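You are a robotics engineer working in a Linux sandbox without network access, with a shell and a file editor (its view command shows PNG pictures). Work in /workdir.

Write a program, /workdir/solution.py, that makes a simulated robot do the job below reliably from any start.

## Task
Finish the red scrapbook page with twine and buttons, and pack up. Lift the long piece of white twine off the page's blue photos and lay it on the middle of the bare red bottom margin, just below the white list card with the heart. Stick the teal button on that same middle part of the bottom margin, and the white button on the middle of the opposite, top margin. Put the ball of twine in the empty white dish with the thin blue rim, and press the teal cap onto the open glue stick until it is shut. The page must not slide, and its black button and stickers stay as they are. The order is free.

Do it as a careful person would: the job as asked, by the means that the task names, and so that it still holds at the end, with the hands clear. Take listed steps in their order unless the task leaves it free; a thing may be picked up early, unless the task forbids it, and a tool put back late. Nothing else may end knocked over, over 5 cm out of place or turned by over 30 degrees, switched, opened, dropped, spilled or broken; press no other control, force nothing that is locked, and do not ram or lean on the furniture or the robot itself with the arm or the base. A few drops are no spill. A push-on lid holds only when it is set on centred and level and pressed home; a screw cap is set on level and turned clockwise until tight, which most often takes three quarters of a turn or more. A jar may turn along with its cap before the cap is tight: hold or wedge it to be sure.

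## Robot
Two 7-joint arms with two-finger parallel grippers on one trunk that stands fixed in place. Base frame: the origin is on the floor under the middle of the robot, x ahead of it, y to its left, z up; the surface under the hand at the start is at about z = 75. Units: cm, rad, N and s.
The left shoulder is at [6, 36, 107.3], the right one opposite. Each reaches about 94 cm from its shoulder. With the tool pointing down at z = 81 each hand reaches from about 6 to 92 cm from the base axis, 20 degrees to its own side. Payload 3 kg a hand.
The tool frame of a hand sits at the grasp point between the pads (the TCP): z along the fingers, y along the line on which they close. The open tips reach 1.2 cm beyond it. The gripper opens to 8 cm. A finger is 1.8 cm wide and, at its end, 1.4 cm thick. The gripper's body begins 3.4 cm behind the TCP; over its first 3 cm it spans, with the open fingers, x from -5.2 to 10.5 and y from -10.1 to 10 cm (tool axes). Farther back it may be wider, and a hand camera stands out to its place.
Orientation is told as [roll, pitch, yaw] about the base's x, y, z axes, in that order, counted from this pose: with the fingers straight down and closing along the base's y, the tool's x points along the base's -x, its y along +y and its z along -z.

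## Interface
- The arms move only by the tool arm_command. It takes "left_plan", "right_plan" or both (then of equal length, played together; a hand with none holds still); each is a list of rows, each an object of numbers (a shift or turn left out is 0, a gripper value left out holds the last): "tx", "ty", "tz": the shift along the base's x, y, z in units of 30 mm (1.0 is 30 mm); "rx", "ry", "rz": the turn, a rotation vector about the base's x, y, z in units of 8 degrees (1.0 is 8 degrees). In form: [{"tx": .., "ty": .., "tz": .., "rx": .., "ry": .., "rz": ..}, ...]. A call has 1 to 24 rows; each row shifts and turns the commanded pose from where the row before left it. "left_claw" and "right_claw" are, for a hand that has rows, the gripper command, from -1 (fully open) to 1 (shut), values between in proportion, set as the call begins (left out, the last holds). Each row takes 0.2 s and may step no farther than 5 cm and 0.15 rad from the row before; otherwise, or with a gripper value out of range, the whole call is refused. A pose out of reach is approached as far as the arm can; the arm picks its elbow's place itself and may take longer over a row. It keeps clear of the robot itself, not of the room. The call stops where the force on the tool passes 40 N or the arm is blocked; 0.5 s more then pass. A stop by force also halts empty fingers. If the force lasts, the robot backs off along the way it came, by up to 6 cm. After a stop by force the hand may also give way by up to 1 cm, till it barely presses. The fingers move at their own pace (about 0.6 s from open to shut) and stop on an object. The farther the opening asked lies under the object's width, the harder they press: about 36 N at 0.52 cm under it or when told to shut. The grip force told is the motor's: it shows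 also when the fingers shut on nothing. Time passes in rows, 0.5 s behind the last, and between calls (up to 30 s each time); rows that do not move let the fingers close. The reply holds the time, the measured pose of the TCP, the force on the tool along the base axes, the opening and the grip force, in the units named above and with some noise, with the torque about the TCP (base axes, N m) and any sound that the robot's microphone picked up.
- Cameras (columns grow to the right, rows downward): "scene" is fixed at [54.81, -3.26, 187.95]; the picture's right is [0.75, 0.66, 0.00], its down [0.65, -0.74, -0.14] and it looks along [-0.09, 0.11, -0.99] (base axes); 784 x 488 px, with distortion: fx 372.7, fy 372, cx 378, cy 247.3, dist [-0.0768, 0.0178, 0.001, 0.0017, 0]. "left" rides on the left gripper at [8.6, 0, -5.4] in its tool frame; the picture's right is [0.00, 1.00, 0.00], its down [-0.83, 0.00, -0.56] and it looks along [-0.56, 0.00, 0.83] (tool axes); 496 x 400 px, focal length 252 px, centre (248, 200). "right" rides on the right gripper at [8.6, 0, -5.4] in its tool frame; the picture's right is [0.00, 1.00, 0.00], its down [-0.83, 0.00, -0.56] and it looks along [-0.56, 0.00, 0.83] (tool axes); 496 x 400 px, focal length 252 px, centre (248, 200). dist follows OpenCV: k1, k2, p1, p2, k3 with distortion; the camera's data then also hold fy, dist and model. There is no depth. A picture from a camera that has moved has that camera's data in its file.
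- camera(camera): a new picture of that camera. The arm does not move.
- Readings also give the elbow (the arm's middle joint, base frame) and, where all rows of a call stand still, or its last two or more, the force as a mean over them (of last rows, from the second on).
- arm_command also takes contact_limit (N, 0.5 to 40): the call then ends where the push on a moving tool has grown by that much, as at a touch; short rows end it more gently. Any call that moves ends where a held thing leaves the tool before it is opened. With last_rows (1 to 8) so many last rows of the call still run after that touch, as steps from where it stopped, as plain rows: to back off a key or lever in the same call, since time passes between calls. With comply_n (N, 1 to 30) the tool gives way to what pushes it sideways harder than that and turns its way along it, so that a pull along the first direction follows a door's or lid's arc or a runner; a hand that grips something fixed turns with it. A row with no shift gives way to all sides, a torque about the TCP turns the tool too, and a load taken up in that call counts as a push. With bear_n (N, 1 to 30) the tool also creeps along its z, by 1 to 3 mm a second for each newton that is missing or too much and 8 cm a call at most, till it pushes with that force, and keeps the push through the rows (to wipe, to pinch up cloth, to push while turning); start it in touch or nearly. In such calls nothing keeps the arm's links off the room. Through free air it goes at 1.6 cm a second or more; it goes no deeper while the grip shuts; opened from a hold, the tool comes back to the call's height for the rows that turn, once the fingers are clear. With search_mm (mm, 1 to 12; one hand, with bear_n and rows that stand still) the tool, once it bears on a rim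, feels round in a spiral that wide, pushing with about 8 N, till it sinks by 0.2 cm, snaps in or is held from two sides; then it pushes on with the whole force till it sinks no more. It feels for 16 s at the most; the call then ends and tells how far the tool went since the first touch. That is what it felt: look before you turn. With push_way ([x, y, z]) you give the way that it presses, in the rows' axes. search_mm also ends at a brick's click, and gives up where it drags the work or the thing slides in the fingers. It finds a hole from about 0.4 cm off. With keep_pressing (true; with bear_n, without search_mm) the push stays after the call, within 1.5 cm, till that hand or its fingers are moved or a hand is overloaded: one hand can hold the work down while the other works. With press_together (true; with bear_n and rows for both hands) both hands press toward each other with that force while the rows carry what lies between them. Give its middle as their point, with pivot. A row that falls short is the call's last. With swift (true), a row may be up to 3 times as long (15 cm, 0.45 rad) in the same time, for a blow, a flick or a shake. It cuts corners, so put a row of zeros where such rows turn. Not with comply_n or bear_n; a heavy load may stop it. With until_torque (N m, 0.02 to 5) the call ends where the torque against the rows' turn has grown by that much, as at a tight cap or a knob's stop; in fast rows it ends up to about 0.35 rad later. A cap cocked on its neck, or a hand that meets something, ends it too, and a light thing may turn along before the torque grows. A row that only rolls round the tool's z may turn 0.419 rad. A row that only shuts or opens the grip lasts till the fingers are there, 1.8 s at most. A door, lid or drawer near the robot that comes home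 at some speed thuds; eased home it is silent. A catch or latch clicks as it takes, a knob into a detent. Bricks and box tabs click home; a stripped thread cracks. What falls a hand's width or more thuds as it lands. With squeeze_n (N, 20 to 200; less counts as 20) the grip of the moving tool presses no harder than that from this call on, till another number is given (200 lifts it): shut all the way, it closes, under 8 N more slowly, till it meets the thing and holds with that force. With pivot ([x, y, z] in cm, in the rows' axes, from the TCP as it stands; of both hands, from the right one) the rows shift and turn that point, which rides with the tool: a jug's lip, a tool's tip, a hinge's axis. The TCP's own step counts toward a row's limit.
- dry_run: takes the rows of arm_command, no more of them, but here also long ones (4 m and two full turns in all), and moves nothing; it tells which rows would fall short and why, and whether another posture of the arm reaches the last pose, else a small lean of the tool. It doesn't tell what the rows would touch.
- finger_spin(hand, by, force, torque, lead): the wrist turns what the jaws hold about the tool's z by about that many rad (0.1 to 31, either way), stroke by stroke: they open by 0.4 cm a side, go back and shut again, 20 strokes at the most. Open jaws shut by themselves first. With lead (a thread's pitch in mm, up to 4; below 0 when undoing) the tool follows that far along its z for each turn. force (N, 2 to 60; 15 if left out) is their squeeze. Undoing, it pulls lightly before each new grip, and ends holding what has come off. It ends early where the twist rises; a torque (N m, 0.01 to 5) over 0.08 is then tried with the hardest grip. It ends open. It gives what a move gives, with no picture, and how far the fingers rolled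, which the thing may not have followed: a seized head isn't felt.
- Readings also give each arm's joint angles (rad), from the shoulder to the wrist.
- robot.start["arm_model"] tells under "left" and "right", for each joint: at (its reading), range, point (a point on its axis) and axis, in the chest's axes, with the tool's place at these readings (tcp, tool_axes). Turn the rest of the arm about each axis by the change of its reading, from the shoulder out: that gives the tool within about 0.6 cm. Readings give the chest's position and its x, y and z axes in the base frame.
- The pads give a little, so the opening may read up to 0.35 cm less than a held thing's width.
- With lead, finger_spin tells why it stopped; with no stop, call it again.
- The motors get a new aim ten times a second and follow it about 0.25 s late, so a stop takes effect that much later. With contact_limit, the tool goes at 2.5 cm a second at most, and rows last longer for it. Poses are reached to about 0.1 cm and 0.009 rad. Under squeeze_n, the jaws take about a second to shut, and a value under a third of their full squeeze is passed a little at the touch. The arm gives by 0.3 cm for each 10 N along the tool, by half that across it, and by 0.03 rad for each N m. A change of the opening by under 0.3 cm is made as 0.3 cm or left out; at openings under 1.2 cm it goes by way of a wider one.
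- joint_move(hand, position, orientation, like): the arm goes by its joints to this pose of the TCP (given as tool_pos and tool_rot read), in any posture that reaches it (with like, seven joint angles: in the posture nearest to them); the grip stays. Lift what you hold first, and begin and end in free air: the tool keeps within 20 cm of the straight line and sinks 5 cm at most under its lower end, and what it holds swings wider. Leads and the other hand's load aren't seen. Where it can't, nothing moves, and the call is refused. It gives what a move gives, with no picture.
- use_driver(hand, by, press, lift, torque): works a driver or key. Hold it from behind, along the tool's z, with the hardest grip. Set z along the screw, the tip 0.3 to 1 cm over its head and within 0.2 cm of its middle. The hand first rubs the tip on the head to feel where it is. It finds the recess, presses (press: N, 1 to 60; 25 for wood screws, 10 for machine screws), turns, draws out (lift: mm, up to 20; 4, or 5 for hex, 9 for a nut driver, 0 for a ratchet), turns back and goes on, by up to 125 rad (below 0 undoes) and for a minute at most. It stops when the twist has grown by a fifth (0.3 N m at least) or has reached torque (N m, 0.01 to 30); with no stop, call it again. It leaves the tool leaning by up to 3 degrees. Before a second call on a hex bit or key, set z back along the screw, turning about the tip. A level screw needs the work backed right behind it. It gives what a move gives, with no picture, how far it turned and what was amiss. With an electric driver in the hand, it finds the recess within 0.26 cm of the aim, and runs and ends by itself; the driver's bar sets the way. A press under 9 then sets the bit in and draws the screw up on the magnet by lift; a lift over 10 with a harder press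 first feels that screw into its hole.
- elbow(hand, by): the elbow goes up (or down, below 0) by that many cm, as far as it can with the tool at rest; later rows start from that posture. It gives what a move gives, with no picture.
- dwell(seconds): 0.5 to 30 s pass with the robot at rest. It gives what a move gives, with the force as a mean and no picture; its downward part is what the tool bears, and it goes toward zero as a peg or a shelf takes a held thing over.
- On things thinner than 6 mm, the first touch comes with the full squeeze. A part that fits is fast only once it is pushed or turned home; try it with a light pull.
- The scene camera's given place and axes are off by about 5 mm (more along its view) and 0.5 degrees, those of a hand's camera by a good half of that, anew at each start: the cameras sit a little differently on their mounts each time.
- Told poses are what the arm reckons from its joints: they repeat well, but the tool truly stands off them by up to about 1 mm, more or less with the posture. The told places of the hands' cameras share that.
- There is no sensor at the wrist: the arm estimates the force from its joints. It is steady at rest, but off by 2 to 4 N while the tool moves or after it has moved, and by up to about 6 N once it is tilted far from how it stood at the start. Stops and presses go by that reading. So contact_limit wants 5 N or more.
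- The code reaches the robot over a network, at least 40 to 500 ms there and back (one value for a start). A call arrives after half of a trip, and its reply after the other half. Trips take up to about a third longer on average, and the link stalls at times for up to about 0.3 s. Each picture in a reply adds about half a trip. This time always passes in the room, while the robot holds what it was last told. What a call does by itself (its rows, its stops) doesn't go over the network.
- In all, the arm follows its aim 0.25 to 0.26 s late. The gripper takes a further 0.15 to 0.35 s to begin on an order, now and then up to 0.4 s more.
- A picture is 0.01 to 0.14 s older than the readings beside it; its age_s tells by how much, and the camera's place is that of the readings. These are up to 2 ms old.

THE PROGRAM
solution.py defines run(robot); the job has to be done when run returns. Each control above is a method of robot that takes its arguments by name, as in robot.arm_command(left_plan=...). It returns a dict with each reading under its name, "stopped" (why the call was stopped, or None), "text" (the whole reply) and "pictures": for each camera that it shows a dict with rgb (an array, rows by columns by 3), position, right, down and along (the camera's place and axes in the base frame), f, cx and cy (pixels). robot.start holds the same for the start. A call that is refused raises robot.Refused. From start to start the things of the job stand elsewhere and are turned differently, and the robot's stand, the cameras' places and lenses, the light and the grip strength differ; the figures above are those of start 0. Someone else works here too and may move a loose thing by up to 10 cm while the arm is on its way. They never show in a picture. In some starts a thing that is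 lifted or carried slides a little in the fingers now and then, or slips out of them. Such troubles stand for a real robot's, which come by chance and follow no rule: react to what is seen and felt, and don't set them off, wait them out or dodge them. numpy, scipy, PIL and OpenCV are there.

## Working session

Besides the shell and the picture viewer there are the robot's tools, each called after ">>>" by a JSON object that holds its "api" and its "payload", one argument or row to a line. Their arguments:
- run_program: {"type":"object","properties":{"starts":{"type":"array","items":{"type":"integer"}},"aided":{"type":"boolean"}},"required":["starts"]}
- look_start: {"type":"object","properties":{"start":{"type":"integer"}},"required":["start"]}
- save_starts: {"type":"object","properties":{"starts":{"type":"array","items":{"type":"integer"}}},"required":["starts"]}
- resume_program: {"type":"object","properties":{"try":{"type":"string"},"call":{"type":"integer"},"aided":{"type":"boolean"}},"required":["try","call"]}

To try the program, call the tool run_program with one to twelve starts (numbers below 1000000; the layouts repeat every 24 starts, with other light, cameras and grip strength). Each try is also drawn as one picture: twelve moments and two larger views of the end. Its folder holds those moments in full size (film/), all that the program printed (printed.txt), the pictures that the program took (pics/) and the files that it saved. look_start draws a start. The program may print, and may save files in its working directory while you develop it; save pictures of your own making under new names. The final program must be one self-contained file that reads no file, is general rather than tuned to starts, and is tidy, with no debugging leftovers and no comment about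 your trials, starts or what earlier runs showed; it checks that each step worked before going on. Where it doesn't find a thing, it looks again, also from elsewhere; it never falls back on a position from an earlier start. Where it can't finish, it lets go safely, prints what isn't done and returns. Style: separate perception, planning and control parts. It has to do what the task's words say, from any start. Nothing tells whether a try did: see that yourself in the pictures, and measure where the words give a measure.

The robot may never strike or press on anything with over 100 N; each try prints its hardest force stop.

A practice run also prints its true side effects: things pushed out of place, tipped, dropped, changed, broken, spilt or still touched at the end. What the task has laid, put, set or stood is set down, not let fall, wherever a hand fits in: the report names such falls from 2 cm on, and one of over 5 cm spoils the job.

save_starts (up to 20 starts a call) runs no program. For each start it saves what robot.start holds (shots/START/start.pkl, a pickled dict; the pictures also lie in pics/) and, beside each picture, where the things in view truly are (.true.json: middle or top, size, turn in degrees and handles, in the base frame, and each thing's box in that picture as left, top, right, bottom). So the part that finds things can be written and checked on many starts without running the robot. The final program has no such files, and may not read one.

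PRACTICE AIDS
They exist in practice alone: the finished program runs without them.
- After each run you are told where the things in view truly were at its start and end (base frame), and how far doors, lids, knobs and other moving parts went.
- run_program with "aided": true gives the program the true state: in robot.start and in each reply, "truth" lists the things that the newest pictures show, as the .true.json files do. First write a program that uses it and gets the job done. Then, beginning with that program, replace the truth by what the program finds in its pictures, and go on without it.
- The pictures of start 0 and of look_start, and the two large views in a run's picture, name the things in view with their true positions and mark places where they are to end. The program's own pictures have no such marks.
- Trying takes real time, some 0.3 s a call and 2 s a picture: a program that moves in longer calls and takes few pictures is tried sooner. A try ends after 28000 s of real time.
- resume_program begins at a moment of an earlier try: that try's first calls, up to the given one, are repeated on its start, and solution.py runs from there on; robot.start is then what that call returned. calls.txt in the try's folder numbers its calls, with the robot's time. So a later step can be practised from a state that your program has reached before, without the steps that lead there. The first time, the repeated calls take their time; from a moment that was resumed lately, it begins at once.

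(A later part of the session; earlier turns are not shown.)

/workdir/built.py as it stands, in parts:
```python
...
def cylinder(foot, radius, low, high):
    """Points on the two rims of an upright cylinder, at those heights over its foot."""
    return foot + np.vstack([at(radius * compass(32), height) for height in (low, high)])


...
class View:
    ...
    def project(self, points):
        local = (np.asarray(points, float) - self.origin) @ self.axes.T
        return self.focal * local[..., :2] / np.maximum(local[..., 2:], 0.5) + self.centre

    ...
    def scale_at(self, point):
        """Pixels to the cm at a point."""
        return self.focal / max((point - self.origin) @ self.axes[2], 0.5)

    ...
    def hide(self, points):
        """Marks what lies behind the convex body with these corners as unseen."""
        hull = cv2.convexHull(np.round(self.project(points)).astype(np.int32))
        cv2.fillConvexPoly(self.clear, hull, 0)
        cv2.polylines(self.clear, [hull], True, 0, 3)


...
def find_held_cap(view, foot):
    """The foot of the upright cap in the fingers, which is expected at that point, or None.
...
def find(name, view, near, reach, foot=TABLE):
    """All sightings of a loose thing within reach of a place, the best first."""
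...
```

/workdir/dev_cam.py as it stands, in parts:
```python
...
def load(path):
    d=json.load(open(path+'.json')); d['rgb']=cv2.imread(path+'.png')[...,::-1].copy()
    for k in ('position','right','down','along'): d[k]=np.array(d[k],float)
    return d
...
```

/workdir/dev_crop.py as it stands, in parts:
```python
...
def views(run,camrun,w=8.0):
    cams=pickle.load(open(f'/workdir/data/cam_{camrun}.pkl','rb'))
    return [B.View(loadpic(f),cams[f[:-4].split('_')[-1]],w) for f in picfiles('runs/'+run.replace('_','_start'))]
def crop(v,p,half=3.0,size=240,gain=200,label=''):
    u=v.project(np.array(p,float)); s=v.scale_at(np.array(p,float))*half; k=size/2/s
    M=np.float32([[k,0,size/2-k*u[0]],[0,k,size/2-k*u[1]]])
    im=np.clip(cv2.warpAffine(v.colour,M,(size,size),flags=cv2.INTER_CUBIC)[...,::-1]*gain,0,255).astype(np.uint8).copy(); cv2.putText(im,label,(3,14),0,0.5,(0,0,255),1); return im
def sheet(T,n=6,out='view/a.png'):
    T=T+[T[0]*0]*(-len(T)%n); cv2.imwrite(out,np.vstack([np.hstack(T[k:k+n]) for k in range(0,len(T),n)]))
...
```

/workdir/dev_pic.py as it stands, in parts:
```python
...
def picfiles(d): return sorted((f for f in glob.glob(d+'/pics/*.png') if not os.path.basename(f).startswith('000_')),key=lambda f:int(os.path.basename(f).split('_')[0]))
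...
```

```bash
cd /workdir && cut -c1-200 runs/049_start168/log.txt | grep -v "look_down_on\|rest/\|/look " | sed 's/shut_stick\///' | cut -c1-170 | head -120
```

```text
10 set_right/turn/choose_transfer/grip arm r1 {'squeeze_n': 200, 'right_claw': -0.15} t156.7 p[ 48.28 -31.42  86.74] F[-2.1  0.7  1.3] w4.55 g0.1 q[ 0.1 -0.2  1.2]
11 set_right/turn/choose_transfer/travel arm r17  t160.7 p[ 40.14 -21.11  81.66] F[-1.9  2.8  0.6] w4.55 g0.1 q[0.1 0.9 1. ]
12 set_right/turn/choose_transfer/reaches dry r5  every row is in reach
13 set_right/turn/pick_up/descend arm r15 {'contact_limit': 8.0} t164.4 p[ 40.16 -21.1   76.73] F[-1.5  1.9  1.5] w4.55 g0.0 q[0.1 0.9 1. ]
14 set_right/turn/pick_up/grip arm r1 {'squeeze_n': 25, 'right_claw': 1.0} t166.2 p[ 40.16 -21.1   76.74] F[-1.4  1.8  1.4] w2.44 g22.7 q[0.1 0.9 1. ]
15 set_right/turn/pick_up/carry arm r19  t170.7 p[ 40.18 -21.1   88.2 ] F[-2.4  1.1  0.2] w2.44 g23.0 q[0.1 0.8 1.1]
16 set_right/turn/pick_up/carry arm r14  t174.1 p[35.88  0.68 88.17] F[-2.9  1.1  0.3] w2.44 g22.7 q[0.3 0.8 1.1]
17 set_right/turn/set_down/descend arm r24 {'contact_limit': 8.0} t179.5 p[35.91  0.71 78.79] F[-2.8  1.9  1.6] w2.44 g22.2 q[0.3 0.8 1. ]
18 set_right/turn/set_down/descend arm r2 {'contact_limit': 8.0} t180.5 p[35.9   0.71 78.8 ] F[-2.4  1.9  1.7] w2.44 g21.9 q[0.3 0.8 1. ]
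19 set_right/turn/set_down/lower_to_touch arm r24 {'contact_limit': 5.0} t185.9 p[35.91  0.7  77.15] F[-2.5  2.4  1.3] w2.44 g22.8 q[0.3 0.8 0.9]
20 set_right/turn/set_down/lower_to_touch arm r24 {'contact_limit': 5.0} t188.4 p[35.92  0.69 76.72] F[-2.3  2.   1.4] w2.44 g22.2 q[0.3 0.8 0.9] STOP stopped in row 9 (r
21 set_right/turn/let_go/grip arm r1 {'squeeze_n': 200, 'right_claw': -0.15} t189.4 p[35.92  0.7  76.72] F[-2.   2.5  1. ] w4.64 g0.1 q[0.3 0.8 0.9]
22 set_right/turn/let_go/back_off arm r10  t192.0 p[35.88  0.65 81.66] F[-1.3  1.8  1.5] w4.64 g0.0 q[0.3 0.8 1. ]
28 set_right/turn/choose_transfer/grip arm r1 {'squeeze_n': 200, 'right_claw': -0.15} t201.8 p[46.76 -5.04 86.66] F[-2.2 -0.4 -0.3] w4.6 g0.1 q[ 0.3 -0.3  1.4]
29 set_right/turn/choose_transfer/travel arm r17  t205.8 p[35.92  0.77 81.76] F[-2.3 -0.8 -1.4] w4.6 g0.2 q[ 0.4 -1.3  1.1]
30 set_right/turn/choose_transfer/reaches dry r5  every row is in reach
31 set_right/turn/pick_up/descend arm r15 {'contact_limit': 8.0} t209.6 p[35.98  0.84 76.72] F[-1.2  0.7 -0.4] w4.6 g0.0 q[ 0.4 -1.3  1.1]
32 set_right/turn/pick_up/grip arm r1 {'squeeze_n': 25, 'right_claw': 1.0} t211.4 p[35.98  0.83 76.72] F[-1.2  0.6 -0.5] w2.44 g23.4 q[ 0.4 -1.3  1.1]
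33 set_right/turn/pick_up/carry arm r9  t213.8 p[35.98  0.73 81.35] F[-2.7  1.3 -2. ] w2.44 g23.0 q[ 0.4 -1.3  1.1]
34 set_right/turn/pick_up/carry arm r12  t216.8 p[36.91  5.01 81.45] F[-1.7 -0.4  0.7] w2.44 g23.2 q[ 1.  -0.3  0.6]
35 set_right/turn/set_down/descend arm r6 {'contact_limit': 8.0} t218.7 p[36.98  5.01 80.04] F[-2.5  0.5  2. ] w2.44 g23.4 q[ 1.  -0.3  0.5]
36 set_right/turn/set_down/lower_to_touch arm r24 {'contact_limit': 5.0} t224.1 p[37.05  5.03 78.4 ] F[-0.7 -0.4  0. ] w2.44 g22.8 q[ 0.9 -0.3  0.5]
37 set_right/turn/set_down/lower_to_touch arm r24 {'contact_limit': 5.0} t225.3 p[37.05  5.03 78.4 ] F[-1.8 -0.2 -0.1] w2.44 g23.0 q[ 0.9 -0.3  0.5] STOP stopped in row 3
38 set_right/turn/let_go/grip arm r1 {'squeeze_n': 200, 'right_claw': -0.15} t226.6 p[37.05  5.03 78.4 ] F[-1.7  0.  -0.4] w4.64 g0.0 q[ 0.9 -0.3  0.5]
39 set_right/turn/let_go/back_off arm r10  t229.2 p[37.01  5.02 83.33] F[-2.2  0.3  0.5] w4.64 g0.1 q[ 1.1 -0.3  0.6]
45 approach/choose_transfer/grip arm r1 {'squeeze_n': 200, 'right_claw': -0.15} t239.1 p[45.27 -6.46 86.73] F[-1.6  0.5 -0.3] w4.6 g0.0 q[ 0.4 -0.2  1.4]
46 approach/choose_transfer/travel arm r10  t241.7 p[37.07  4.97 82.99] F[-0.5  0.7  0.1] w4.6 g0.0 q[ 0.5 -0.4  0.5]
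47 approach/choose_transfer/reaches dry r5  every row is in reach
49 approach/travel arm r3  t243.2 p[37.07  4.96 82.98] F[-0.5  0.9  0.1] w4.6 g0.0 q[ 0.5 -0.4  0.5]
51 pick_up/descend arm r15 {'contact_limit': 8.0} t247.0 p[37.07  4.97 78.03] F[-2.  -0.5  0.1] w4.6 g0.0 q[ 0.4 -0.5  0.4]
52 pick_up/grip arm r1 {'squeeze_n': 25, 'right_claw': 1.0} t248.6 p[37.08  4.97 78.04] F[-2.1 -0.4  0.1] w2.42 g23.1 q[ 0.4 -0.5  0.4]
53 pick_up/carry arm r16  t252.4 p[37.08  4.94 87.46] F[-1.9  1.4 -0.4] w2.42 g23.4 q[ 0.6 -0.3  0.6]
54 pick_up/carry arm r14  t255.9 p[ 37.56 -15.78  87.4 ] F[-1.4  1.3  1.2] w2.42 g23.0 q[0.5 0.1 0.4]
56 line_up_cap/travel arm r3  t257.3 p[ 37.67 -15.8   87.52] F[-1.7  1.2 -0.3] w2.42 g23.7 q[0.5 0.1 0.4]
58 line_up_cap/travel arm r3  t258.7 p[ 37.58 -15.85  87.63] F[-0.8 -0.2  0.1] w2.42 g23.3 q[0.5 0.1 0.4]
60 line_up_cap/travel arm r3  t260.1 p[ 37.63 -15.82  87.54] F[-2.   0.7  1.1] w2.42 g23.2 q[0.5 0.1 0.4]
62 slide_cap_on/lower_to_touch arm r24 {'contact_limit': 5.0} t265.8 p[ 37.63 -15.83  85.9 ] F[-2.   0.8 -0.1] w2.42 g23.7 q[0.5 0.1 0.4]
63 slide_cap_on/lower_to_touch arm r24 {'contact_limit': 5.0} t268.1 p[ 37.65 -15.8   85.41] F[-0.9  0.8  0.1] w2.42 g23.4 q[0.5 0.  0.4] STOP stopped in row 9 (right han
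64 slide_cap_on/back_off arm r3  t269.3 p[ 37.65 -15.8   85.84] F[-1.6  0.8  0. ] w2.42 g23.8 q[0.5 0.1 0.4]
65 slide_cap_on arm r3  t270.6 p[ 37.65 -15.81  85.84] F[-1.4 -0.1 -0.4] w2.42 g23.9 q[0.5 0.1 0.4]
66 slide_cap_on/lower_to_touch arm r24 {'contact_limit': 5.0} t272.8 p[ 37.6  -15.8   85.43] F[-2.4 -0.2  1.9] w2.42 g23.6 q[0.5 0.  0.4] STOP stopped in row 8 (right han
67 slide_cap_on/back_off arm r3  t274.0 p[ 37.62 -15.82  85.8 ] F[-1.1 -1.2 -0.2] w2.42 g23.7 q[0.5 0.1 0.4]
68 slide_cap_on arm r3  t275.2 p[ 37.62 -15.83  85.79] F[-1.2  0.4 -0.3] w2.42 g23.6 q[0.5 0.1 0.4]
69 slide_cap_on/lower_to_touch arm r24 {'contact_limit': 5.0} t277.9 p[ 37.63 -15.77  85.42] F[-1.5  0.2  2.3] w2.42 g23.4 q[0.5 0.  0.4] STOP stopped in row 10 (right ha
70 slide_cap_on/back_off arm r3  t279.1 p[ 37.5  -15.82  85.83] F[-0.5  1.8  0.6] w2.42 g23.6 q[0.5 0.1 0.4]
71 slide_cap_on arm r3  t280.3 p[ 37.75 -15.85  85.82] F[-1.8 -0.2  0.2] w2.42 g23.4 q[0.5 0.1 0.4]
72 slide_cap_on/lower_to_touch arm r24 {'contact_limit': 5.0} t282.8 p[ 37.8  -15.75  85.45] F[-2.4  0.9  1. ] w2.42 g23.3 q[0.5 0.  0.4] STOP stopped in row 9 (right han
73 slide_cap_on/back_off arm r3  t284.0 p[ 37.8  -15.79  85.81] F[-1.1  0.9  0.1] w2.42 g23.2 q[0.5 0.1 0.4]
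74 slide_cap_on arm r3  t285.2 p[ 37.64 -15.72  85.86] F[-1.8  0.5 -0.1] w2.42 g24.0 q[0.5 0.  0.4]
75 slide_cap_on/lower_to_touch arm r24 {'contact_limit': 5.0} t287.4 p[ 37.6  -15.73  85.44] F[-1.2  0.5  0.9] w2.42 g23.9 q[0.5 0.1 0.4] STOP stopped in row 8 (right han
76 slide_cap_on/back_off arm r3  t288.6 p[ 37.61 -15.75  85.81] F[-1.  -0.2 -0.3] w2.42 g24.2 q[0.5 0.1 0.4]
77 slide_cap_on arm r3  t289.8 p[ 37.59 -15.71  85.85] F[-1.3  0.2 -0.3] w2.42 g23.6 q[0.5 0.  0.4]
78 slide_cap_on/lower_to_touch arm r24 {'contact_limit': 5.0} t292.5 p[ 37.64 -15.68  85.45] F[-1.6  0.3  0.8] w2.42 g23.8 q[0.5 0.1 0.4] STOP stopped in row 10 (right ha
79 slide_cap_on/back_off arm r3  t293.7 p[ 37.53 -15.73  85.83] F[-0.5  1.1  0.8] w2.42 g23.1 q[0.5 0.1 0.4]
80 slide_cap_on arm r3  t294.9 p[ 37.53 -15.73  85.82] F[-0.8  0.8  0.7] w2.42 g23.2 q[0.5 0.1 0.4]
81 slide_cap_on/lower_to_touch arm r24 {'contact_limit': 5.0} t297.5 p[ 37.57 -15.73  85.47] F[-1.   0.2  1.7] w2.42 g23.9 q[0.5 0.  0.4] STOP stopped in row 10 (right ha
82 slide_cap_on/back_off arm r3  t298.7 p[ 37.51 -15.76  85.78] F[-2.2  1.1  0.1] w2.42 g23.4 q[0.5 0.1 0.4]
83 slide_cap_on arm r3  t299.9 p[ 37.57 -15.93  85.9 ] F[-1.4  0.2  0. ] w2.42 g23.9 q[0.5 0.1 0.4]
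84 slide_cap_on/lower_to_touch arm r24 {'contact_limit': 5.0} t302.4 p[ 37.57 -15.89  85.44] F[-2.6  0.1  1.3] w2.42 g23.6 q[0.5 0.  0.4] STOP stopped in row 9 (right han
85 slide_cap_on/back_off arm r3  t303.6 p[ 37.6  -15.88  85.79] F[-2.1  0.7 -0.2] w2.42 g23.7 q[0.5 0.1 0.4]
86 slide_cap_on arm r3  t304.8 p[ 37.58 -15.87  85.89] F[-1.5  0.2 -0.8] w2.42 g23.3 q[0.5 0.1 0.4]
87 slide_cap_on/lower_to_touch arm r24 {'contact_limit': 5.0} t307.5 p[ 37.64 -15.93  85.39] F[-1.7 -0.7  0.7] w2.42 g23.5 q[0.5 0.  0.4] STOP stopped in row 10 (right ha
88 slide_cap_on/back_off arm r3  t308.7 p[ 37.65 -15.94  85.81] F[-1.9  0.1  1.1] w2.42 g22.6 q[0.5 0.1 0.4]
89 slide_cap_on arm r3  t309.9 p[ 37.69 -15.82  85.78] F[-1.9  0.2 -0.9] w2.42 g24.0 q[0.5 0.1 0.4]
90 slide_cap_on/lower_to_touch arm r24 {'contact_limit': 5.0} t312.0 p[ 37.75 -15.75  85.44] F[-1.8  1.6  1.4] w2.42 g23.3 q[0.5 0.  0.4] STOP stopped in row 7 (right han
91 slide_cap_on/back_off arm r3  t313.2 p[ 37.75 -15.76  85.82] F[-1.2  1.1 -0.2] w2.42 g23.8 q[0.5 0.  0.4]
92 slide_cap_on arm r3  t314.4 p[ 37.76 -15.77  85.82] F[-0.8  0.4 -0.6] w2.42 g23.9 q[0.5 0.1 0.4]
93 slide_cap_on/lower_to_touch arm r24 {'contact_limit': 5.0} t317.1 p[ 37.74 -15.68  85.45] F[-1.2 -0.2  1.3] w2.42 g23.6 q[0.5 0.  0.4] STOP stopped in row 10 (right ha
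94 slide_cap_on/back_off arm r3  t318.3 p[ 37.71 -15.69  85.82] F[-1.7  0.5  1. ] w2.42 g23.7 q[0.5 0.1 0.4]
95 slide_cap_on arm r3  t319.5 p[ 37.58 -15.66  85.84] F[-1.6  0.9  1.1] w2.42 g23.9 q[0.5 0.1 0.4]
96 slide_cap_on/lower_to_touch arm r24 {'contact_limit': 5.0} t322.1 p[ 37.62 -15.66  85.46] F[-0.4  1.2  2. ] w2.42 g23.6 q[0.5 0.1 0.4] STOP stopped in row 10 (right ha
97 slide_cap_on/back_off arm r3  t323.3 p[ 37.64 -15.67  85.81] F[-0.6  0.8 -0.1] w2.42 g23.2 q[0.5 0.1 0.4]
98 slide_cap_on arm r3  t324.5 p[ 37.46 -15.68  85.85] F[-1.   0.1 -0.4] w2.42 g23.5 q[0.5 0.1 0.4]
99 slide_cap_on/lower_to_touch arm r24 {'contact_limit': 5.0} t327.4 p[ 37.52 -15.67  85.45] F[-1.3  0.7  1.2] w2.42 g23.8 q[0.5 0.  0.4] STOP stopped in row 10 (right ha
100 slide_cap_on/back_off arm r3  t328.6 p[ 37.48 -15.7   85.86] F[-1.6  0.4  0.8] w2.42 g23.6 q[0.5 0.1 0.4]
101 slide_cap_on arm r3  t329.8 p[ 37.4  -15.81  85.85] F[-2.1  1.3  0. ] w2.42 g23.6 q[0.5 0.1 0.4]
102 slide_cap_on/lower_to_touch arm r24 {'contact_limit': 5.0} t332.2 p[ 37.49 -15.78  85.43] F[-2.5  0.5  2.6] w2.42 g23.3 q[0.5 0.1 0.4] STOP stopped in row 9 (right ha
103 slide_cap_on/back_off arm r3  t333.5 p[ 37.39 -15.82  85.83] F[-1.1 -0.3 -0.1] w2.42 g23.9 q[0.5 0.1 0.4]
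104 slide_cap_on arm r3  t334.7 p[ 37.44 -15.92  85.83] F[-1.  -0.7  0.9] w2.42 g23.3 q[0.5 0.1 0.4]
105 slide_cap_on/lower_to_touch arm r24 {'contact_limit': 5.0} t337.3 p[ 37.55 -15.86  85.43] F[-1.9  0.2  1.5] w2.42 g23.5 q[0.5 0.1 0.4] STOP stopped in row 10 (right h
106 slide_cap_on/back_off arm r3  t338.5 p[ 37.48 -15.9   85.78] F[-1.4  0.8 -0.9] w2.42 g23.3 q[0.5 0.1 0.4]
107 slide_cap_on arm r3  t339.7 p[ 37.62 -15.97  85.91] F[-2.1  1.   0.1] w2.42 g23.5 q[0.5 0.1 0.4]
108 slide_cap_on/lower_to_touch arm r24 {'contact_limit': 5.0} t342.4 p[ 37.59 -15.96  85.37] F[-0.8 -0.9  0.5] w2.42 g23.5 q[0.5 0.1 0.3] STOP stopped in row 10 (right h
109 slide_cap_on/back_off arm r3  t343.6 p[ 37.59 -15.95  85.78] F[-1.2 -0.2  0.5] w2.42 g23.6 q[0.5 0.1 0.4]
110 slide_cap_on arm r3  t344.9 p[ 37.76 -16.    85.8 ] F[-1.8  0.8  0.4] w2.42 g23.6 q[0.5 0.1 0.4]
111 put_back/carry arm r7  t346.9 p[ 37.69 -15.88  88.88] F[-0.8  0.2 -1.2] w2.42 g23.1 q[0.5 0.2 0.5]
112 put_back/carry arm r14  t350.3 p[37.08  4.88 89.02] F[-0.8 -0.1 -0.4] w2.42 g23.1 q[ 0.6 -0.2  0.6]
113 put_back/set_down/descend arm r24 {'contact_limit': 8.0} t354.6 p[37.04  4.89 81.88] F[-2.1  0.   0.4] w0.55 g0.0 q[ 0.5 -0.4  0.5] STOP stopped in row 19 (right hand
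114 withdraw/grip arm r1 {'squeeze_n': 200, 'right_claw': 0.61} t355.8 p[37.06  4.88 81.87] F[-1.8  0.  -0.5] w1.61 g0.1 q[ 0.5 -0.4  0.5]
115 withdraw/back_off arm r14  t359.2 p[37.05  4.92 90.07] F[-2.5  0.3 -1.7] w1.61 g0.0 q[ 0.6 -0.2  0.6]
122 approach/choose_transfer/grip arm r1 {'squeeze_n': 200, 'right_claw': -0.15} t374.4 p[45.17 -6.39 86.67] F[-2.6  0.5  1.2] w4.58 g0.1 q[ 0.5 -0.2  1.4]
123 approach/choose_transfer/travel arm r10  t377.0 p[37.11  5.26 83.  ] F[-2.3  0.8  0.8] w4.58 g0.0 q[ 0.5 -0.4  0.5]
124 approach/choose_transfer/reaches dry r5  every row is in reach
126 approach/travel arm r3  t378.5 p[37.11  5.27 82.97] F[-2.4  0.2  1.5] w4.58 g0.0 q[ 0.5 -0.4  0.5]
128 pick_up/descend arm r15 {'contact_limit': 8.0} t382.3 p[37.05  5.02 78.1 ] F[-0.9 -1.4  0.8] w4.58 g0.1 q[ 0.4 -0.5  0.4]
129 pick_up/grip arm r1 {'squeeze_n': 25, 'right_claw': 1.0} t384.2 p[37.06  5.02 78.11] F[-0.7 -1.   1. ] w2.44 g24.0 q[ 0.4 -0.5  0.4]
130 pick_up/carry arm r16  t388.0 p[37.06  5.22 87.27] F[-2.7 -0.6  0.8] w2.44 g22.6 q[ 0.6 -0.3  0.6]
131 pick_up/carry arm r14  t391.4 p[ 37.61 -15.66  87.46] F[-1.8  1.2  0. ] w2.44 g23.8 q[0.5 0.1 0.4]
133 line_up_cap/travel arm r3  t392.9 p[ 37.46 -15.95  87.55] F[-0.8  0.6  0.4] w2.44 g23.5 q[0.5 0.2 0.4]
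135 line_up_cap/travel arm r3  t394.3 p[ 37.42 -15.85  87.61] F[-1.2  1.1 -0.5] w2.44 g23.7 q[0.5 0.1 0.4]
137 line_up_cap/travel arm r3  t395.7 p[ 37.43 -15.85  87.61] F[-1.8  0.8 -0.7] w2.44 g23.6 q[0.5 0.1 0.4]
139 slide_cap_on/lower_to_touch arm r24 {'contact_limit': 5.0} t401.4 p[ 37.39 -15.87  85.97] F[-1.6  0.  -0.9] w2.44 g23.8 q[0.5 0.1 0.4]
140 slide_cap_on/lower_to_touch arm r24 {'contact_limit': 5.0} t403.9 p[ 37.45 -15.82  85.47] F[-3.   0.1  0.8] w2.44 g23.6 q[0.5 0.1 0.4] STOP stopped in row 9 (right ha
141 slide_cap_on/back_off arm r3  t405.1 p[ 37.45 -15.84  85.84] F[-3.1  0.2  0.4] w2.44 g23.3 q[0.5 0.1 0.4]
142 slide_cap_on arm r3  t406.3 p[ 37.44 -15.84  85.83] F[-2.3  1.   0.4] w2.44 g23.2 q[0.5 0.  0.4]
143 slide_cap_on/lower_to_touch arm r24 {'contact_limit': 5.0} t408.9 p[ 37.46 -15.84  85.47] F[-2.9 -0.8  2.2] w2.44 g23.5 q[0.5 0.1 0.4] STOP stopped in row 10 (right h
144 slide_cap_on/back_off arm r3  t410.2 p[ 37.46 -15.84  85.85] F[-1.8 -1.3  0.2] w2.44 g23.9 q[0.5 0.1 0.4]
145 slide_cap_on arm r3  t411.4 p[ 37.36 -15.87  85.88] F[-2.  -1.3 -1. ] w2.44 g23.6 q[0.5 0.1 0.4]
146 slide_cap_on/lower_to_touch arm r24 {'contact_limit': 5.0} t413.5 p[ 37.37 -15.88  85.45] F[-1.6  0.6  1.9] w2.44 g23.9 q[0.5 0.1 0.4] STOP stopped in row 8 (right ha
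147 slide_cap_on/back_off arm r3  t414.7 p[ 37.34 -15.9   85.83] F[-1.6  0.7  1.2] w2.44 g24.3 q[0.5 0.1 0.4]
148 slide_cap_on arm r3  t415.9 p[ 37.56 -15.83  85.82] F[-1.3  0.3 -0.6] w2.44 g23.4 q[0.5 0.1 0.4]
149 slide_cap_on/lower_to_touch arm r24 {'contact_limit': 5.0} t418.5 p[ 37.63 -15.78  85.46] F[-1.6  0.1  1.2] w2.44 g23.5 q[0.5 0.1 0.4] STOP stopped in row 10 (right h
150 slide_cap_on/back_off arm r3  t419.8 p[ 37.62 -15.78  85.85] F[-1.8  1.  -0.3] w2.44 g24.1 q[0.5 0.  0.4]
151 slide_cap_on arm r3  t421.0 p[ 37.48 -15.76  85.85] F[-1.1 -0.5  1.3] w2.44 g23.5 q[0.5 0.1 0.4]
152 slide_cap_on/lower_to_touch arm r24 {'contact_limit': 5.0} t423.6 p[ 37.52 -15.74  85.46] F[-2.5  0.3  1.4] w2.44 g23.3 q[0.5 0.  0.4] STOP stopped in row 10 (right h
153 slide_cap_on/back_off arm r3  t424.8 p[ 37.45 -15.8   85.81] F[-1.9  0.1  1.1] w2.44 g23.8 q[0.5 0.1 0.4]
154 slide_cap_on arm r3  t426.0 p[ 37.44 -15.7   85.92] F[-1.5  0.2  0.7] w2.44 g23.5 q[0.5 0.1 0.4]
155 slide_cap_on/lower_to_touch arm r24 {'contact_limit': 5.0} t428.7 p[ 37.45 -15.68  85.48] F[-2.  -0.1  1. ] w2.44 g22.9 q[0.5 0.  0.4] STOP stopped in row 10 (right h
156 slide_cap_on/back_off arm r3  t429.9 p[ 37.4  -15.74  85.84] F[-1.8  1.  -0.6] w2.44 g22.8 q[0.5 0.1 0.4]
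157 slide_cap_on arm r3  t431.1 p[ 37.39 -15.81  85.9 ] F[-2.1  0.1  0. ] w2.44 g22.8 q[0.5 0.1 0.4]
```

```bash
cd /workdir && cut -c1-200 runs/049_start168/log.txt | sed 's/shut_stick\///' | cut -c1-150 | sed -n '158,175p'; echo; cut -c1-200 runs/047_start168/log.txt | sed 's/shut_stick\///' | cut -c1-150 | sed -n '147,175p'; head -20 runs/040_start164/calls.txt; ls runs/049_start168/pics | tr '\n' ' '
```

```text
158 slide_cap_on/lower_to_touch arm r24 {'contact_limit': 5.0} t433.8 p[ 37.41 -15.79  85.46] F[-1.9 -0.5  1.4] w2.44 g23.2 q[0.5 0.1 0.4] STOP stoppe
159 slide_cap_on/back_off arm r3  t435.0 p[ 37.36 -15.82  85.83] F[-1.4  0.   0.2] w2.44 g23.9 q[0.5 0.1 0.4]
160 slide_cap_on arm r3  t436.2 p[ 37.38 -15.93  85.91] F[-2.9 -0.6 -0.2] w2.44 g23.8 q[0.5 0.1 0.4]
161 slide_cap_on/lower_to_touch arm r24 {'contact_limit': 5.0} t438.9 p[ 37.39 -15.93  85.46] F[-1.3  0.5  1.4] w2.44 g23.8 q[0.5 0.1 0.4] STOP stoppe
162 slide_cap_on/back_off arm r3  t440.1 p[ 37.37 -15.94  85.84] F[-2.1  1.8 -0.7] w2.44 g23.6 q[0.5 0.1 0.4]
163 slide_cap_on arm r3  t441.3 p[ 37.46 -15.9   85.83] F[-2.1  0.3 -0.1] w2.44 g23.2 q[0.5 0.1 0.4]
164 slide_cap_on/lower_to_touch arm r24 {'contact_limit': 5.0} t446.9 p[ 37.53 -15.87  84.4 ] F[-2.1 -1.   0.7] w2.44 g23.4 q[ 0.5 -0.   0.3] STOP sto
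165 press arm r8 {'bear_n': 15.0} t449.1 p[ 37.64 -15.82  84.25] F[-1.6 -0.7 14.7] w2.44 g23.7 q[ 0.5 -0.   0.3] HEARD snap
166 back_off arm r3  t450.3 p[ 37.51 -15.86  84.24] F[-0.4  1.   6.1] w2.44 g23.3 q[ 0.5 -0.   0.3]
167 let_go/grip arm r1 {'squeeze_n': 200, 'right_claw': -0.15} t451.9 p[ 37.49 -15.87  84.24] F[-0.7  0.7  0.5] w4.64 g0.0 q[ 0.5 -0.   0.3]
168 let_go/back_off arm r10  t454.5 p[ 37.52 -15.9   88.98] F[-1.7 -0.4 -0.4] w4.64 g0.0 q[0.5 0.2 0.5]
169 stick_is_shut/look_down_on/travel arm r9  t457.0 p[45.38 -6.17 89.74] F[-2.7  0.   1. ] w4.64 g0.1 q[ 0.5 -0.2  1.4]
170 stick_is_shut/look_down_on/grip arm r1 {'squeeze_n': 200, 'right_claw': -1.0} t458.2 p[45.38 -6.18 89.74] F[-2.7  0.1  1. ] w8.01 g0.1 q[ 0.5 -0.2
171 stick_is_shut/look_down_on/look cam r  {}
172 rest/go_to_rest/travel arm r17  t462.4 p[ 38.02 -50.   108.33] F[-1.6  0.5 -0.9] w8.01 g0.1 q[-0.  -0.   1.1]

147 slide_cap_on/lower_to_touch arm r24 {'contact_limit': 5.0} t491.3 p[ 37.68 -15.85  86.09] F[-1.1 -0.5  0.7] w2.42 g23.1 q[-0.3 -0.   0.4]
148 slide_cap_on/lower_to_touch arm r24 {'contact_limit': 5.0} t494.2 p[ 37.69 -15.76  85.61] F[-2.  -0.2  2. ] w2.42 g22.8 q[-0.3 -0.   0.4] STOP sto
149 slide_cap_on/back_off arm r3  t495.4 p[ 37.64 -15.77  85.98] F[-1.4 -0.2 -0.3] w2.42 g22.5 q[-0.3 -0.   0.4]
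150 slide_cap_on arm r3  t496.6 p[ 37.58 -15.85  86.01] F[-0.9  1.1  0.5] w2.42 g23.2 q[-0.3 -0.   0.4]
151 slide_cap_on/lower_to_touch arm r24 {'contact_limit': 5.0} t499.3 p[ 37.58 -15.87  85.59] F[-0.4  0.6  0.5] w2.42 g22.5 q[-0.3 -0.   0.4] STOP sto
152 slide_cap_on/back_off arm r3  t500.5 p[ 37.57 -15.85  85.97] F[-2.8  0.4  0.7] w2.42 g22.8 q[-0.3 -0.1  0.4]
153 slide_cap_on arm r3  t501.7 p[ 37.58 -15.86  86.02] F[-1.4  0.2  1.3] w2.42 g22.8 q[-0.3 -0.   0.4]
154 slide_cap_on/lower_to_touch arm r24 {'contact_limit': 5.0} t504.3 p[ 37.66 -15.83  85.62] F[-2.  -0.2  2.1] w2.42 g22.3 q[-0.3 -0.   0.4] STOP sto
155 slide_cap_on/back_off arm r3  t505.5 p[ 37.59 -15.85  85.98] F[-2.8  0.5  0.7] w2.42 g23.0 q[-0.3 -0.   0.4]
156 slide_cap_on arm r3  t506.7 p[ 37.69 -15.81  86.08] F[-1.2  0.8  0.4] w2.42 g22.8 q[-0.3 -0.1  0.4]
157 slide_cap_on/lower_to_touch arm r24 {'contact_limit': 5.0} t512.4 p[ 37.76 -15.88  84.56] F[-1.7  0.2  2.6] w2.42 g22.4 q[-0.3  0.   0.3] STOP sto
158 press arm r8 {'bear_n': 15.0} t514.6 p[ 37.81 -15.8   84.41] F[-3.9 -2.  14.3] w2.42 g22.5 q[-0.3  0.   0.3] HEARD snap
159 back_off arm r3  t515.8 p[ 37.77 -15.81  84.42] F[-1.7 -0.4  5.3] w2.42 g22.4 q[-0.3  0.   0.3]
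160 let_go/grip arm r1 {'squeeze_n': 200, 'right_claw': -0.15} t517.4 p[ 37.76 -15.81  84.42] F[-2.   0.   0.2] w4.62 g0.1 q[-0.3  0.   0.3]
161 let_go/back_off arm r10  t520.0 p[ 37.72 -15.84  89.2 ] F[-3.4  1.1  0.7] w4.62 g0.1 q[-0.3 -0.1  0.5]
162 stick_is_shut/look_down_on/travel arm r9  t522.5 p[45.33 -6.22 89.74] F[-2.4  1.1  1.1] w4.62 g0.2 q[-0.2  0.1  1.4]
163 stick_is_shut/look_down_on/grip arm r1 {'squeeze_n': 200, 'right_claw': -1.0} t523.7 p[45.33 -6.22 89.74] F[-2.2  1.   1.2] w8.01 g0.1 q[-0.2  0.1
164 stick_is_shut/look_down_on/look cam r  {}
165 rest/go_to_rest/travel arm r17  t527.9 p[ 38.07 -50.   108.3 ] F[-2.3  1.   0.2] w8.01 g0.0 q[-0.6 -0.4  1.2]
1 3.4 s arm_command
2 6.1 s arm_command
3 6.9 s arm_command
4 9.3 s arm_command
5 9.4 s camera
6 11.6 s arm_command
7 11.7 s camera
8 14.7 s arm_command
9 14.8 s camera
10 17.0 s arm_command
11 17.1 s camera
12 19.7 s arm_command
13 19.8 s camera
14 23.7 s arm_command
15 24.5 s arm_command
16 28.4 s arm_command
17 28.5 s camera
18 30.7 s arm_command
19 30.8 s camera
20 33.6 s arm_command
084_right.json 084_right.png 086_right.json 086_right.png 089_right.json 089_right.png 092_right.json 092_right.png 095_right.json 095_right.png 115_right.json 115_right.png 117_right.json 117_right.png 135_right.json 135_right.png 137_right.json 137_right.png 142_right.json 142_right.png 144_right.json 144_right.png 150_right.json 150_right.png 152_right.json 152_right.png 154_right.json 154_right.png 156_right.json 156_right.png 220_right.json 220_right.png 222_right.json 222_right.png 227_right.json 227_right.png 229_right.json 229_right.png 234_right.json 234_right.png 236_right.json 236_right.png 238_right.json 238_right.png 240_right.json 240_right.png 276_right.json 276_right.png 
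```

```bash
cd /workdir; python - <<'EOF'
import glob,os
for d in sorted(glob.glob('runs/0[2-4]*_start*')):
    n=os.path.basename(d)
    if n[:3] not in ('025','026','027','035','040'): continue
    L=[l.split() for l in open(d+'/calls.txt')]
    k=[l[3] for l in L]
    # runs of arm commands between cameras
    runs=[];c=0
    for i,x in enumerate(k):
        if x=='camera': runs.append((i,c)); c=0
        else: c+=1
    s=[c for i,c in runs if 40<i<125]
    print(n,len(k),s)
EOF
```

```text
025_start108 178 [7, 1, 4, 1, 4, 1, 1, 9, 1, 1, 1, 14, 1, 3, 1, 13, 7]
025_start112 184 [7, 2, 5, 1, 4, 1, 1, 1, 12, 1, 1, 1, 14, 1, 3, 1, 12]
025_start114 169 [7, 2, 3, 1, 4, 1, 1, 8, 1, 2, 2, 13, 1, 3, 1, 12, 7]
025_start115 189 [7, 2, 3, 1, 4, 1, 8, 1, 3, 1, 14, 1, 5, 2, 1, 1, 4, 1]
025_start120 167 [7, 1, 4, 1, 4, 1, 9, 1, 2, 2, 13, 1, 3, 1, 12, 7, 3]
025_start121 239 [7, 1, 2, 1, 1, 1, 1, 1, 1, 3, 1, 1, 1, 3, 1, 1, 1, 1, 1, 1, 1, 3, 1, 1, 1, 3, 1, 1, 1, 4, 3, 1, 4]
025_start122 176 [4, 7, 2, 3, 1, 4, 1, 9, 1, 2, 2, 13, 1, 3, 1, 13]
025_start123 203 [9, 1, 3, 1, 1, 1, 3, 1, 4, 7, 1, 4, 1, 4, 1, 9, 1, 2, 2]
025_start124 223 [7, 2, 3, 1, 4, 1, 1, 8, 1, 2, 2, 13, 1, 3, 1, 10, 2, 1, 1, 5]
025_start125 175 [5, 7, 2, 3, 1, 4, 1, 8, 1, 2, 2, 13, 1, 3, 1, 12]
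025_start126 197 [7, 2, 3, 1, 4, 1, 9, 1, 2, 2, 13, 1, 3, 1, 12, 2, 1, 1, 3, 1]
025_start127 173 [7, 1, 4, 1, 4, 1, 9, 1, 2, 2, 13, 1, 4, 1, 13, 7]
026_start128 180 [7, 2, 3, 1, 4, 1, 1, 8, 1, 1, 1, 14, 1, 5, 1, 12]
026_start129 173 [7, 2, 3, 1, 4, 1, 11, 1, 2, 2, 13, 1, 3, 1, 12]
026_start130 177 [7, 2, 3, 1, 4, 1, 1, 8, 1, 2, 2, 13, 1, 3, 1, 13]
026_start131 172 [7, 2, 3, 1, 4, 1, 1, 8, 1, 2, 1, 14, 1, 3, 1, 12, 7]
026_start132 211 [7, 1, 4, 1, 4, 1, 14, 1, 1, 1, 14, 1, 3, 1, 12, 2, 1]
026_start133 225 [3, 1, 1, 1, 1, 4, 1, 2, 1, 1, 1, 1, 3, 1, 1, 1, 1, 4, 1, 5, 7, 2, 3, 1, 4, 1]
026_start134 449 [3, 1, 1, 1, 1, 4, 1, 1, 1, 1, 2, 1, 1, 1, 1, 3, 1, 1, 1, 1, 4, 1, 2, 1, 1, 1, 1, 3, 1, 1, 1, 1, 4, 1]
026_start135 171 [7, 2, 3, 1, 4, 1, 8, 1, 2, 2, 13, 1, 3, 1, 12, 7]
026_start136 182 [7, 2, 5, 1, 4, 1, 10, 1, 1, 1, 14, 1, 3, 1, 12]
026_start137 185 [7, 2, 3, 1, 4, 1, 14, 1, 1, 1, 14, 1, 3, 1, 12]
026_start138 182 [7, 2, 3, 1, 4, 1, 8, 1, 2, 2, 13, 1, 3, 1, 12, 7]
026_start139 182 [7, 2, 3, 1, 4, 1, 1, 9, 1, 3, 1, 14, 1, 5, 1, 12]
027_start140 201 [7, 2, 3, 1, 4, 1, 8, 1, 2, 2, 13, 1, 3, 1, 10, 2, 2, 1, 3]
027_start141 181 [1, 4, 7, 2, 3, 1, 4, 1, 11, 1, 2, 2, 13, 1, 3, 1]
027_start142 178 [7, 2, 3, 1, 4, 1, 9, 1, 2, 2, 13, 1, 4, 1, 13]
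027_start143 178 [7, 2, 3, 1, 4, 1, 1, 8, 1, 2, 2, 13, 1, 4, 1, 13]
027_start144 170 [7, 1, 4, 1, 4, 1, 9, 1, 2, 2, 13, 1, 3, 1, 12, 7]
027_start145 190 [7, 2, 3, 1, 4, 1, 9, 1, 2, 2, 16, 1, 4, 1, 12]
027_start146 177 [7, 2, 3, 1, 4, 1, 14, 1, 2, 2, 13, 1, 3, 1, 13]
027_start147 190 [7, 1, 4, 1, 8, 3, 1, 4, 1, 8, 1, 2, 2, 13, 1, 3, 1]
027_start148 172 [7, 2, 3, 1, 4, 1, 1, 9, 1, 2, 2, 13, 1, 3, 1, 12]
027_start149 172 [7, 2, 3, 1, 4, 1, 9, 1, 2, 2, 13, 1, 3, 1, 12, 7]
027_start150 174 [7, 2, 3, 1, 4, 1, 8, 1, 2, 2, 13, 1, 3, 1, 12, 7]
027_start151 176 [7, 1, 4, 1, 4, 1, 8, 1, 2, 2, 13, 1, 4, 1, 13, 7]
035_start152 180 [7, 2, 3, 1, 4, 1, 9, 1, 1, 1, 15, 1, 5, 1, 12]
035_start153 182 [1, 4, 7, 2, 3, 1, 4, 1, 8, 1, 2, 2, 16, 1, 3, 1]
035_start154 183 [1, 4, 7, 2, 3, 1, 4, 1, 8, 1, 2, 2, 16, 1, 3, 1]
035_start155 173 [7, 2, 3, 1, 4, 1, 1, 9, 1, 2, 1, 14, 1, 3, 1, 12]
035_start156 187 [1, 4, 7, 1, 4, 1, 4, 1, 8, 1, 1, 1, 15, 1, 3, 1, 12]
035_start157 236 [9, 1, 1, 3, 1, 1, 1, 3, 1, 4, 7, 2, 3, 1, 4, 1, 1, 9, 1, 2, 2]
035_start158 232 [7, 2, 3, 1, 4, 1, 9, 1, 2, 2, 16, 1, 3, 1, 12, 2, 2]
035_start159 174 [7, 2, 3, 1, 4, 1, 8, 1, 2, 2, 16, 1, 3, 1, 12]
035_start160 245 [7, 2, 5, 1, 4, 1, 1, 1, 1, 1, 31, 1, 1, 1]
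035_start161 182 [7, 2, 3, 1, 4, 1, 1, 8, 1, 1, 1, 15, 1, 3, 1, 12]
035_start162 174 [7, 2, 3, 1, 4, 1, 8, 1, 2, 2, 16, 1, 3, 1, 12]
035_start163 182 [7, 2, 3, 1, 4, 1, 9, 1, 3, 1, 15, 1, 5, 1, 12]
040_start164 176 [7, 2, 3, 1, 4, 1, 8, 1, 2, 2, 16, 1, 3, 1, 13]
040_start165 353 [7, 2, 3, 1, 4, 1, 8, 1, 2, 2, 16, 1, 3, 1, 12, 2, 2]
040_start166 185 [7, 2, 3, 1, 4, 1, 1, 9, 1, 2, 2, 16, 1, 4, 1, 14]
040_start167 193 [7, 2, 3, 1, 4, 1, 8, 1, 2, 2, 16, 1, 4, 2, 1, 2, 4, 1]
040_start168 432 [7, 1, 4, 1, 8, 3, 2, 1, 1, 3, 1, 4, 12, 3, 4, 1, 4, 1]
040_start169 177 [7, 2, 3, 1, 4, 1, 8, 1, 2, 2, 13, 1, 4, 1, 13, 7]
040_start170 208 [7, 2, 3, 1, 4, 1, 11, 1, 2, 2, 16, 1, 3, 1, 12, 2]
040_start171 176 [7, 1, 4, 1, 4, 1, 8, 1, 2, 2, 16, 1, 3, 1, 14]
040_start172 175 [7, 2, 3, 1, 4, 1, 9, 1, 2, 2, 16, 1, 3, 1, 13]
040_start173 176 [7, 2, 3, 1, 4, 1, 8, 1, 2, 2, 16, 1, 3, 1, 13]
040_start174 235 [7, 2, 3, 1, 4, 1, 23, 1, 2, 2, 16, 1, 3, 1]
040_start175 249 [7, 1, 4, 1, 4, 1, 11, 1, 2, 2, 16, 1, 4, 1, 14]
```

```bash
cd /workdir && cat dev_upic.py | head -60; cat dev_crop.py | head -40; cat runs/049_start168/pics/156_right.json
```

```text
"""Views of an unaided run without log (offset taken as 0)."""
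import glob,os,cv2,numpy as np,built as B
from dev_pic import picfiles,loadpic
class URun:
    def __init__(s,d):
        s.d='runs/'+d.replace('_','_start'); s.files=picfiles(s.d); s.side=[f[:-4].split('_')[-1] for f in s.files]; s.cam={}
        s.calls=[int(l.split()[0]) for l in open(s.d+'/calls.txt') if l.split()[-1]=='camera']
        for side in set(s.side):
            s.cam[side]=B.HandCamera(np.zeros(3)); s.cam[side].calibrate([loadpic(f) for f,x in zip(s.files,s.side) if x==side][:5])
    def view(s,i,w=8.0): return B.View(loadpic(s.files[i]),s.cam[s.side[i]],w)
def sheet(r,idx,n=4,z=0.8,out='view/a.png'):
    T=[]
    for i in idx:
        t=cv2.resize(cv2.imread(r.files[i]),None,fx=z,fy=z); cv2.putText(t,f'{i} c{r.calls[i]}',(3,14),0,0.5,(0,255,0),1); T.append(t)
    T+=[T[0]*0]*(-len(T)%n); cv2.imwrite(out,np.vstack([np.hstack(T[k:k+n]) for k in range(0,len(T),n)]))
if __name__=='__main__':
    import sys; sheet(URun(sys.argv[1]),[int(a) for a in sys.argv[2:]])
"""dev_crop.py run camrun x y z [half]: crops round a point from all pictures of a resumed run"""
import sys,pickle,cv2,numpy as np,built as B
from dev_pic import picfiles,loadpic
def views(run,camrun,w=8.0):
    cams=pickle.load(open(f'/workdir/data/cam_{camrun}.pkl','rb'))
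    return [B.View(loadpic(f),cams[f[:-4].split('_')[-1]],w) for f in picfiles('runs/'+run.replace('_','_start'))]
def crop(v,p,half=3.0,size=240,gain=200,label=''):
    u=v.project(np.array(p,float)); s=v.scale_at(np.array(p,float))*half; k=size/2/s
    M=np.float32([[k,0,size/2-k*u[0]],[0,k,size/2-k*u[1]]])
    im=np.clip(cv2.warpAffine(v.colour,M,(size,size),flags=cv2.INTER_CUBIC)[...,::-1]*gain,0,255).astype(np.uint8).copy(); cv2.putText(im,label,(3,14),0,0.5,(0,0,255),1); return im
def sheet(T,n=6,out='view/a.png'):
    T=T+[T[0]*0]*(-len(T)%n); cv2.imwrite(out,np.vstack([np.hstack(T[k:k+n]) for k in range(0,len(T),n)]))
if __name__=='__main__':
    a=sys.argv; sheet([crop(v,a[3:6],gain=280,label=str(i)) for i,v in enumerate(views(a[1],a[2]))],5)
{"position": [30.28, -20.38, 92.89], "right": [-0.5384, 0.8427, 0.0054], "down": [0.698, 0.4423, 0.5632], "along": [0.4722, 0.307, -0.8263], "f": 252.4, "cx": 248.0, "cy": 200.0, "age_s": 0.036}
```

```bash
cd /workdir && cat > dev_t8.py <<'EOF'
import sys,pickle,cv2,numpy as np,built as B
from dev_crop import *
from dev_pic import picfiles
np.set_printoptions(precision=2,suppress=True)
fs=picfiles('runs/049_start168'); V=views('049_168','040_168',2.42); T=[]
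print(V[0].origin, pickle.load(open('data/cam_040_168.pkl','rb'))['right'].slip)
for f,v in zip(fs,V):
    n=int(f.split('/')[-1][:3])
    if n in (150,152,154,156,234,236,238,240):
        cap=B.find_held_cap(v,v.tcp-3*B.UP)
        v.hide(B.cylinder(cap,1.27,0,3.5)); s=B.find('stick',v,cap[:2],3.0)
        print(n,v.tcp,cap,cap-v.tcp,s[0].xy,s[0].score)
        p=cap+(0,0,0.0); half=4.5; size=400
        im=crop(v,p,half,size,260,str(n)); u=v.project(p); k=size/2/(v.scale_at(p)*half)
        for pts,c in ((B.cylinder(cap,1.22,0,3.44),(0,0,255)),(B.at(s[0].xy,0)+np.vstack([q.rims for q in B.STICK_SHAPE]),(0,255,255))):
            for q in (v.project(pts)-u)*k+size/2: cv2.circle(im,tuple(np.round(q).astype(int)),1,c,-1)
        T.append(im)
sheet(T,4)
EOF
python dev_t8.py
```

```text
[42.19 -8.9  96.82] [-0.27  0.15  0.38]
150 [ 37.46 -15.71  87.44] [ 37.45 -15.74  84.36] [-0.02 -0.03 -3.08] [ 37.61 -15.82] 0.9198398590087891
152 [ 37.55 -15.73  87.55] [ 37.54 -15.75  84.47] [-0.02 -0.02 -3.08] [ 37.59 -15.84] 0.922416627407074
154 [ 37.45 -15.76  87.65] [ 37.42 -15.79  84.59] [-0.03 -0.03 -3.06] [ 37.59 -15.82] 0.9254634976387024
156 [ 37.52 -15.72  87.54] [ 37.5  -15.72  84.46] [-0.02  0.   -3.08] [ 37.59 -15.83] 0.9303075075149536
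234 [ 37.51 -15.59  87.45] [ 37.67 -15.51  84.35] [ 0.16  0.07 -3.11] [ 37.57 -15.78] 0.9243341088294983
236 [ 37.36 -15.88  87.55] [ 37.48 -15.79  84.46] [ 0.12  0.09 -3.09] [ 37.6  -15.77] 0.9192757606506348
238 [ 37.28 -15.77  87.61] [ 37.44 -15.7   84.5 ] [ 0.16  0.07 -3.11] [ 37.57 -15.77] 0.9184462428092957
240 [ 37.3  -15.79  87.63] [ 37.42 -15.72  84.54] [ 0.12  0.07 -3.09] [ 37.59 -15.77] 0.9176633358001709
```

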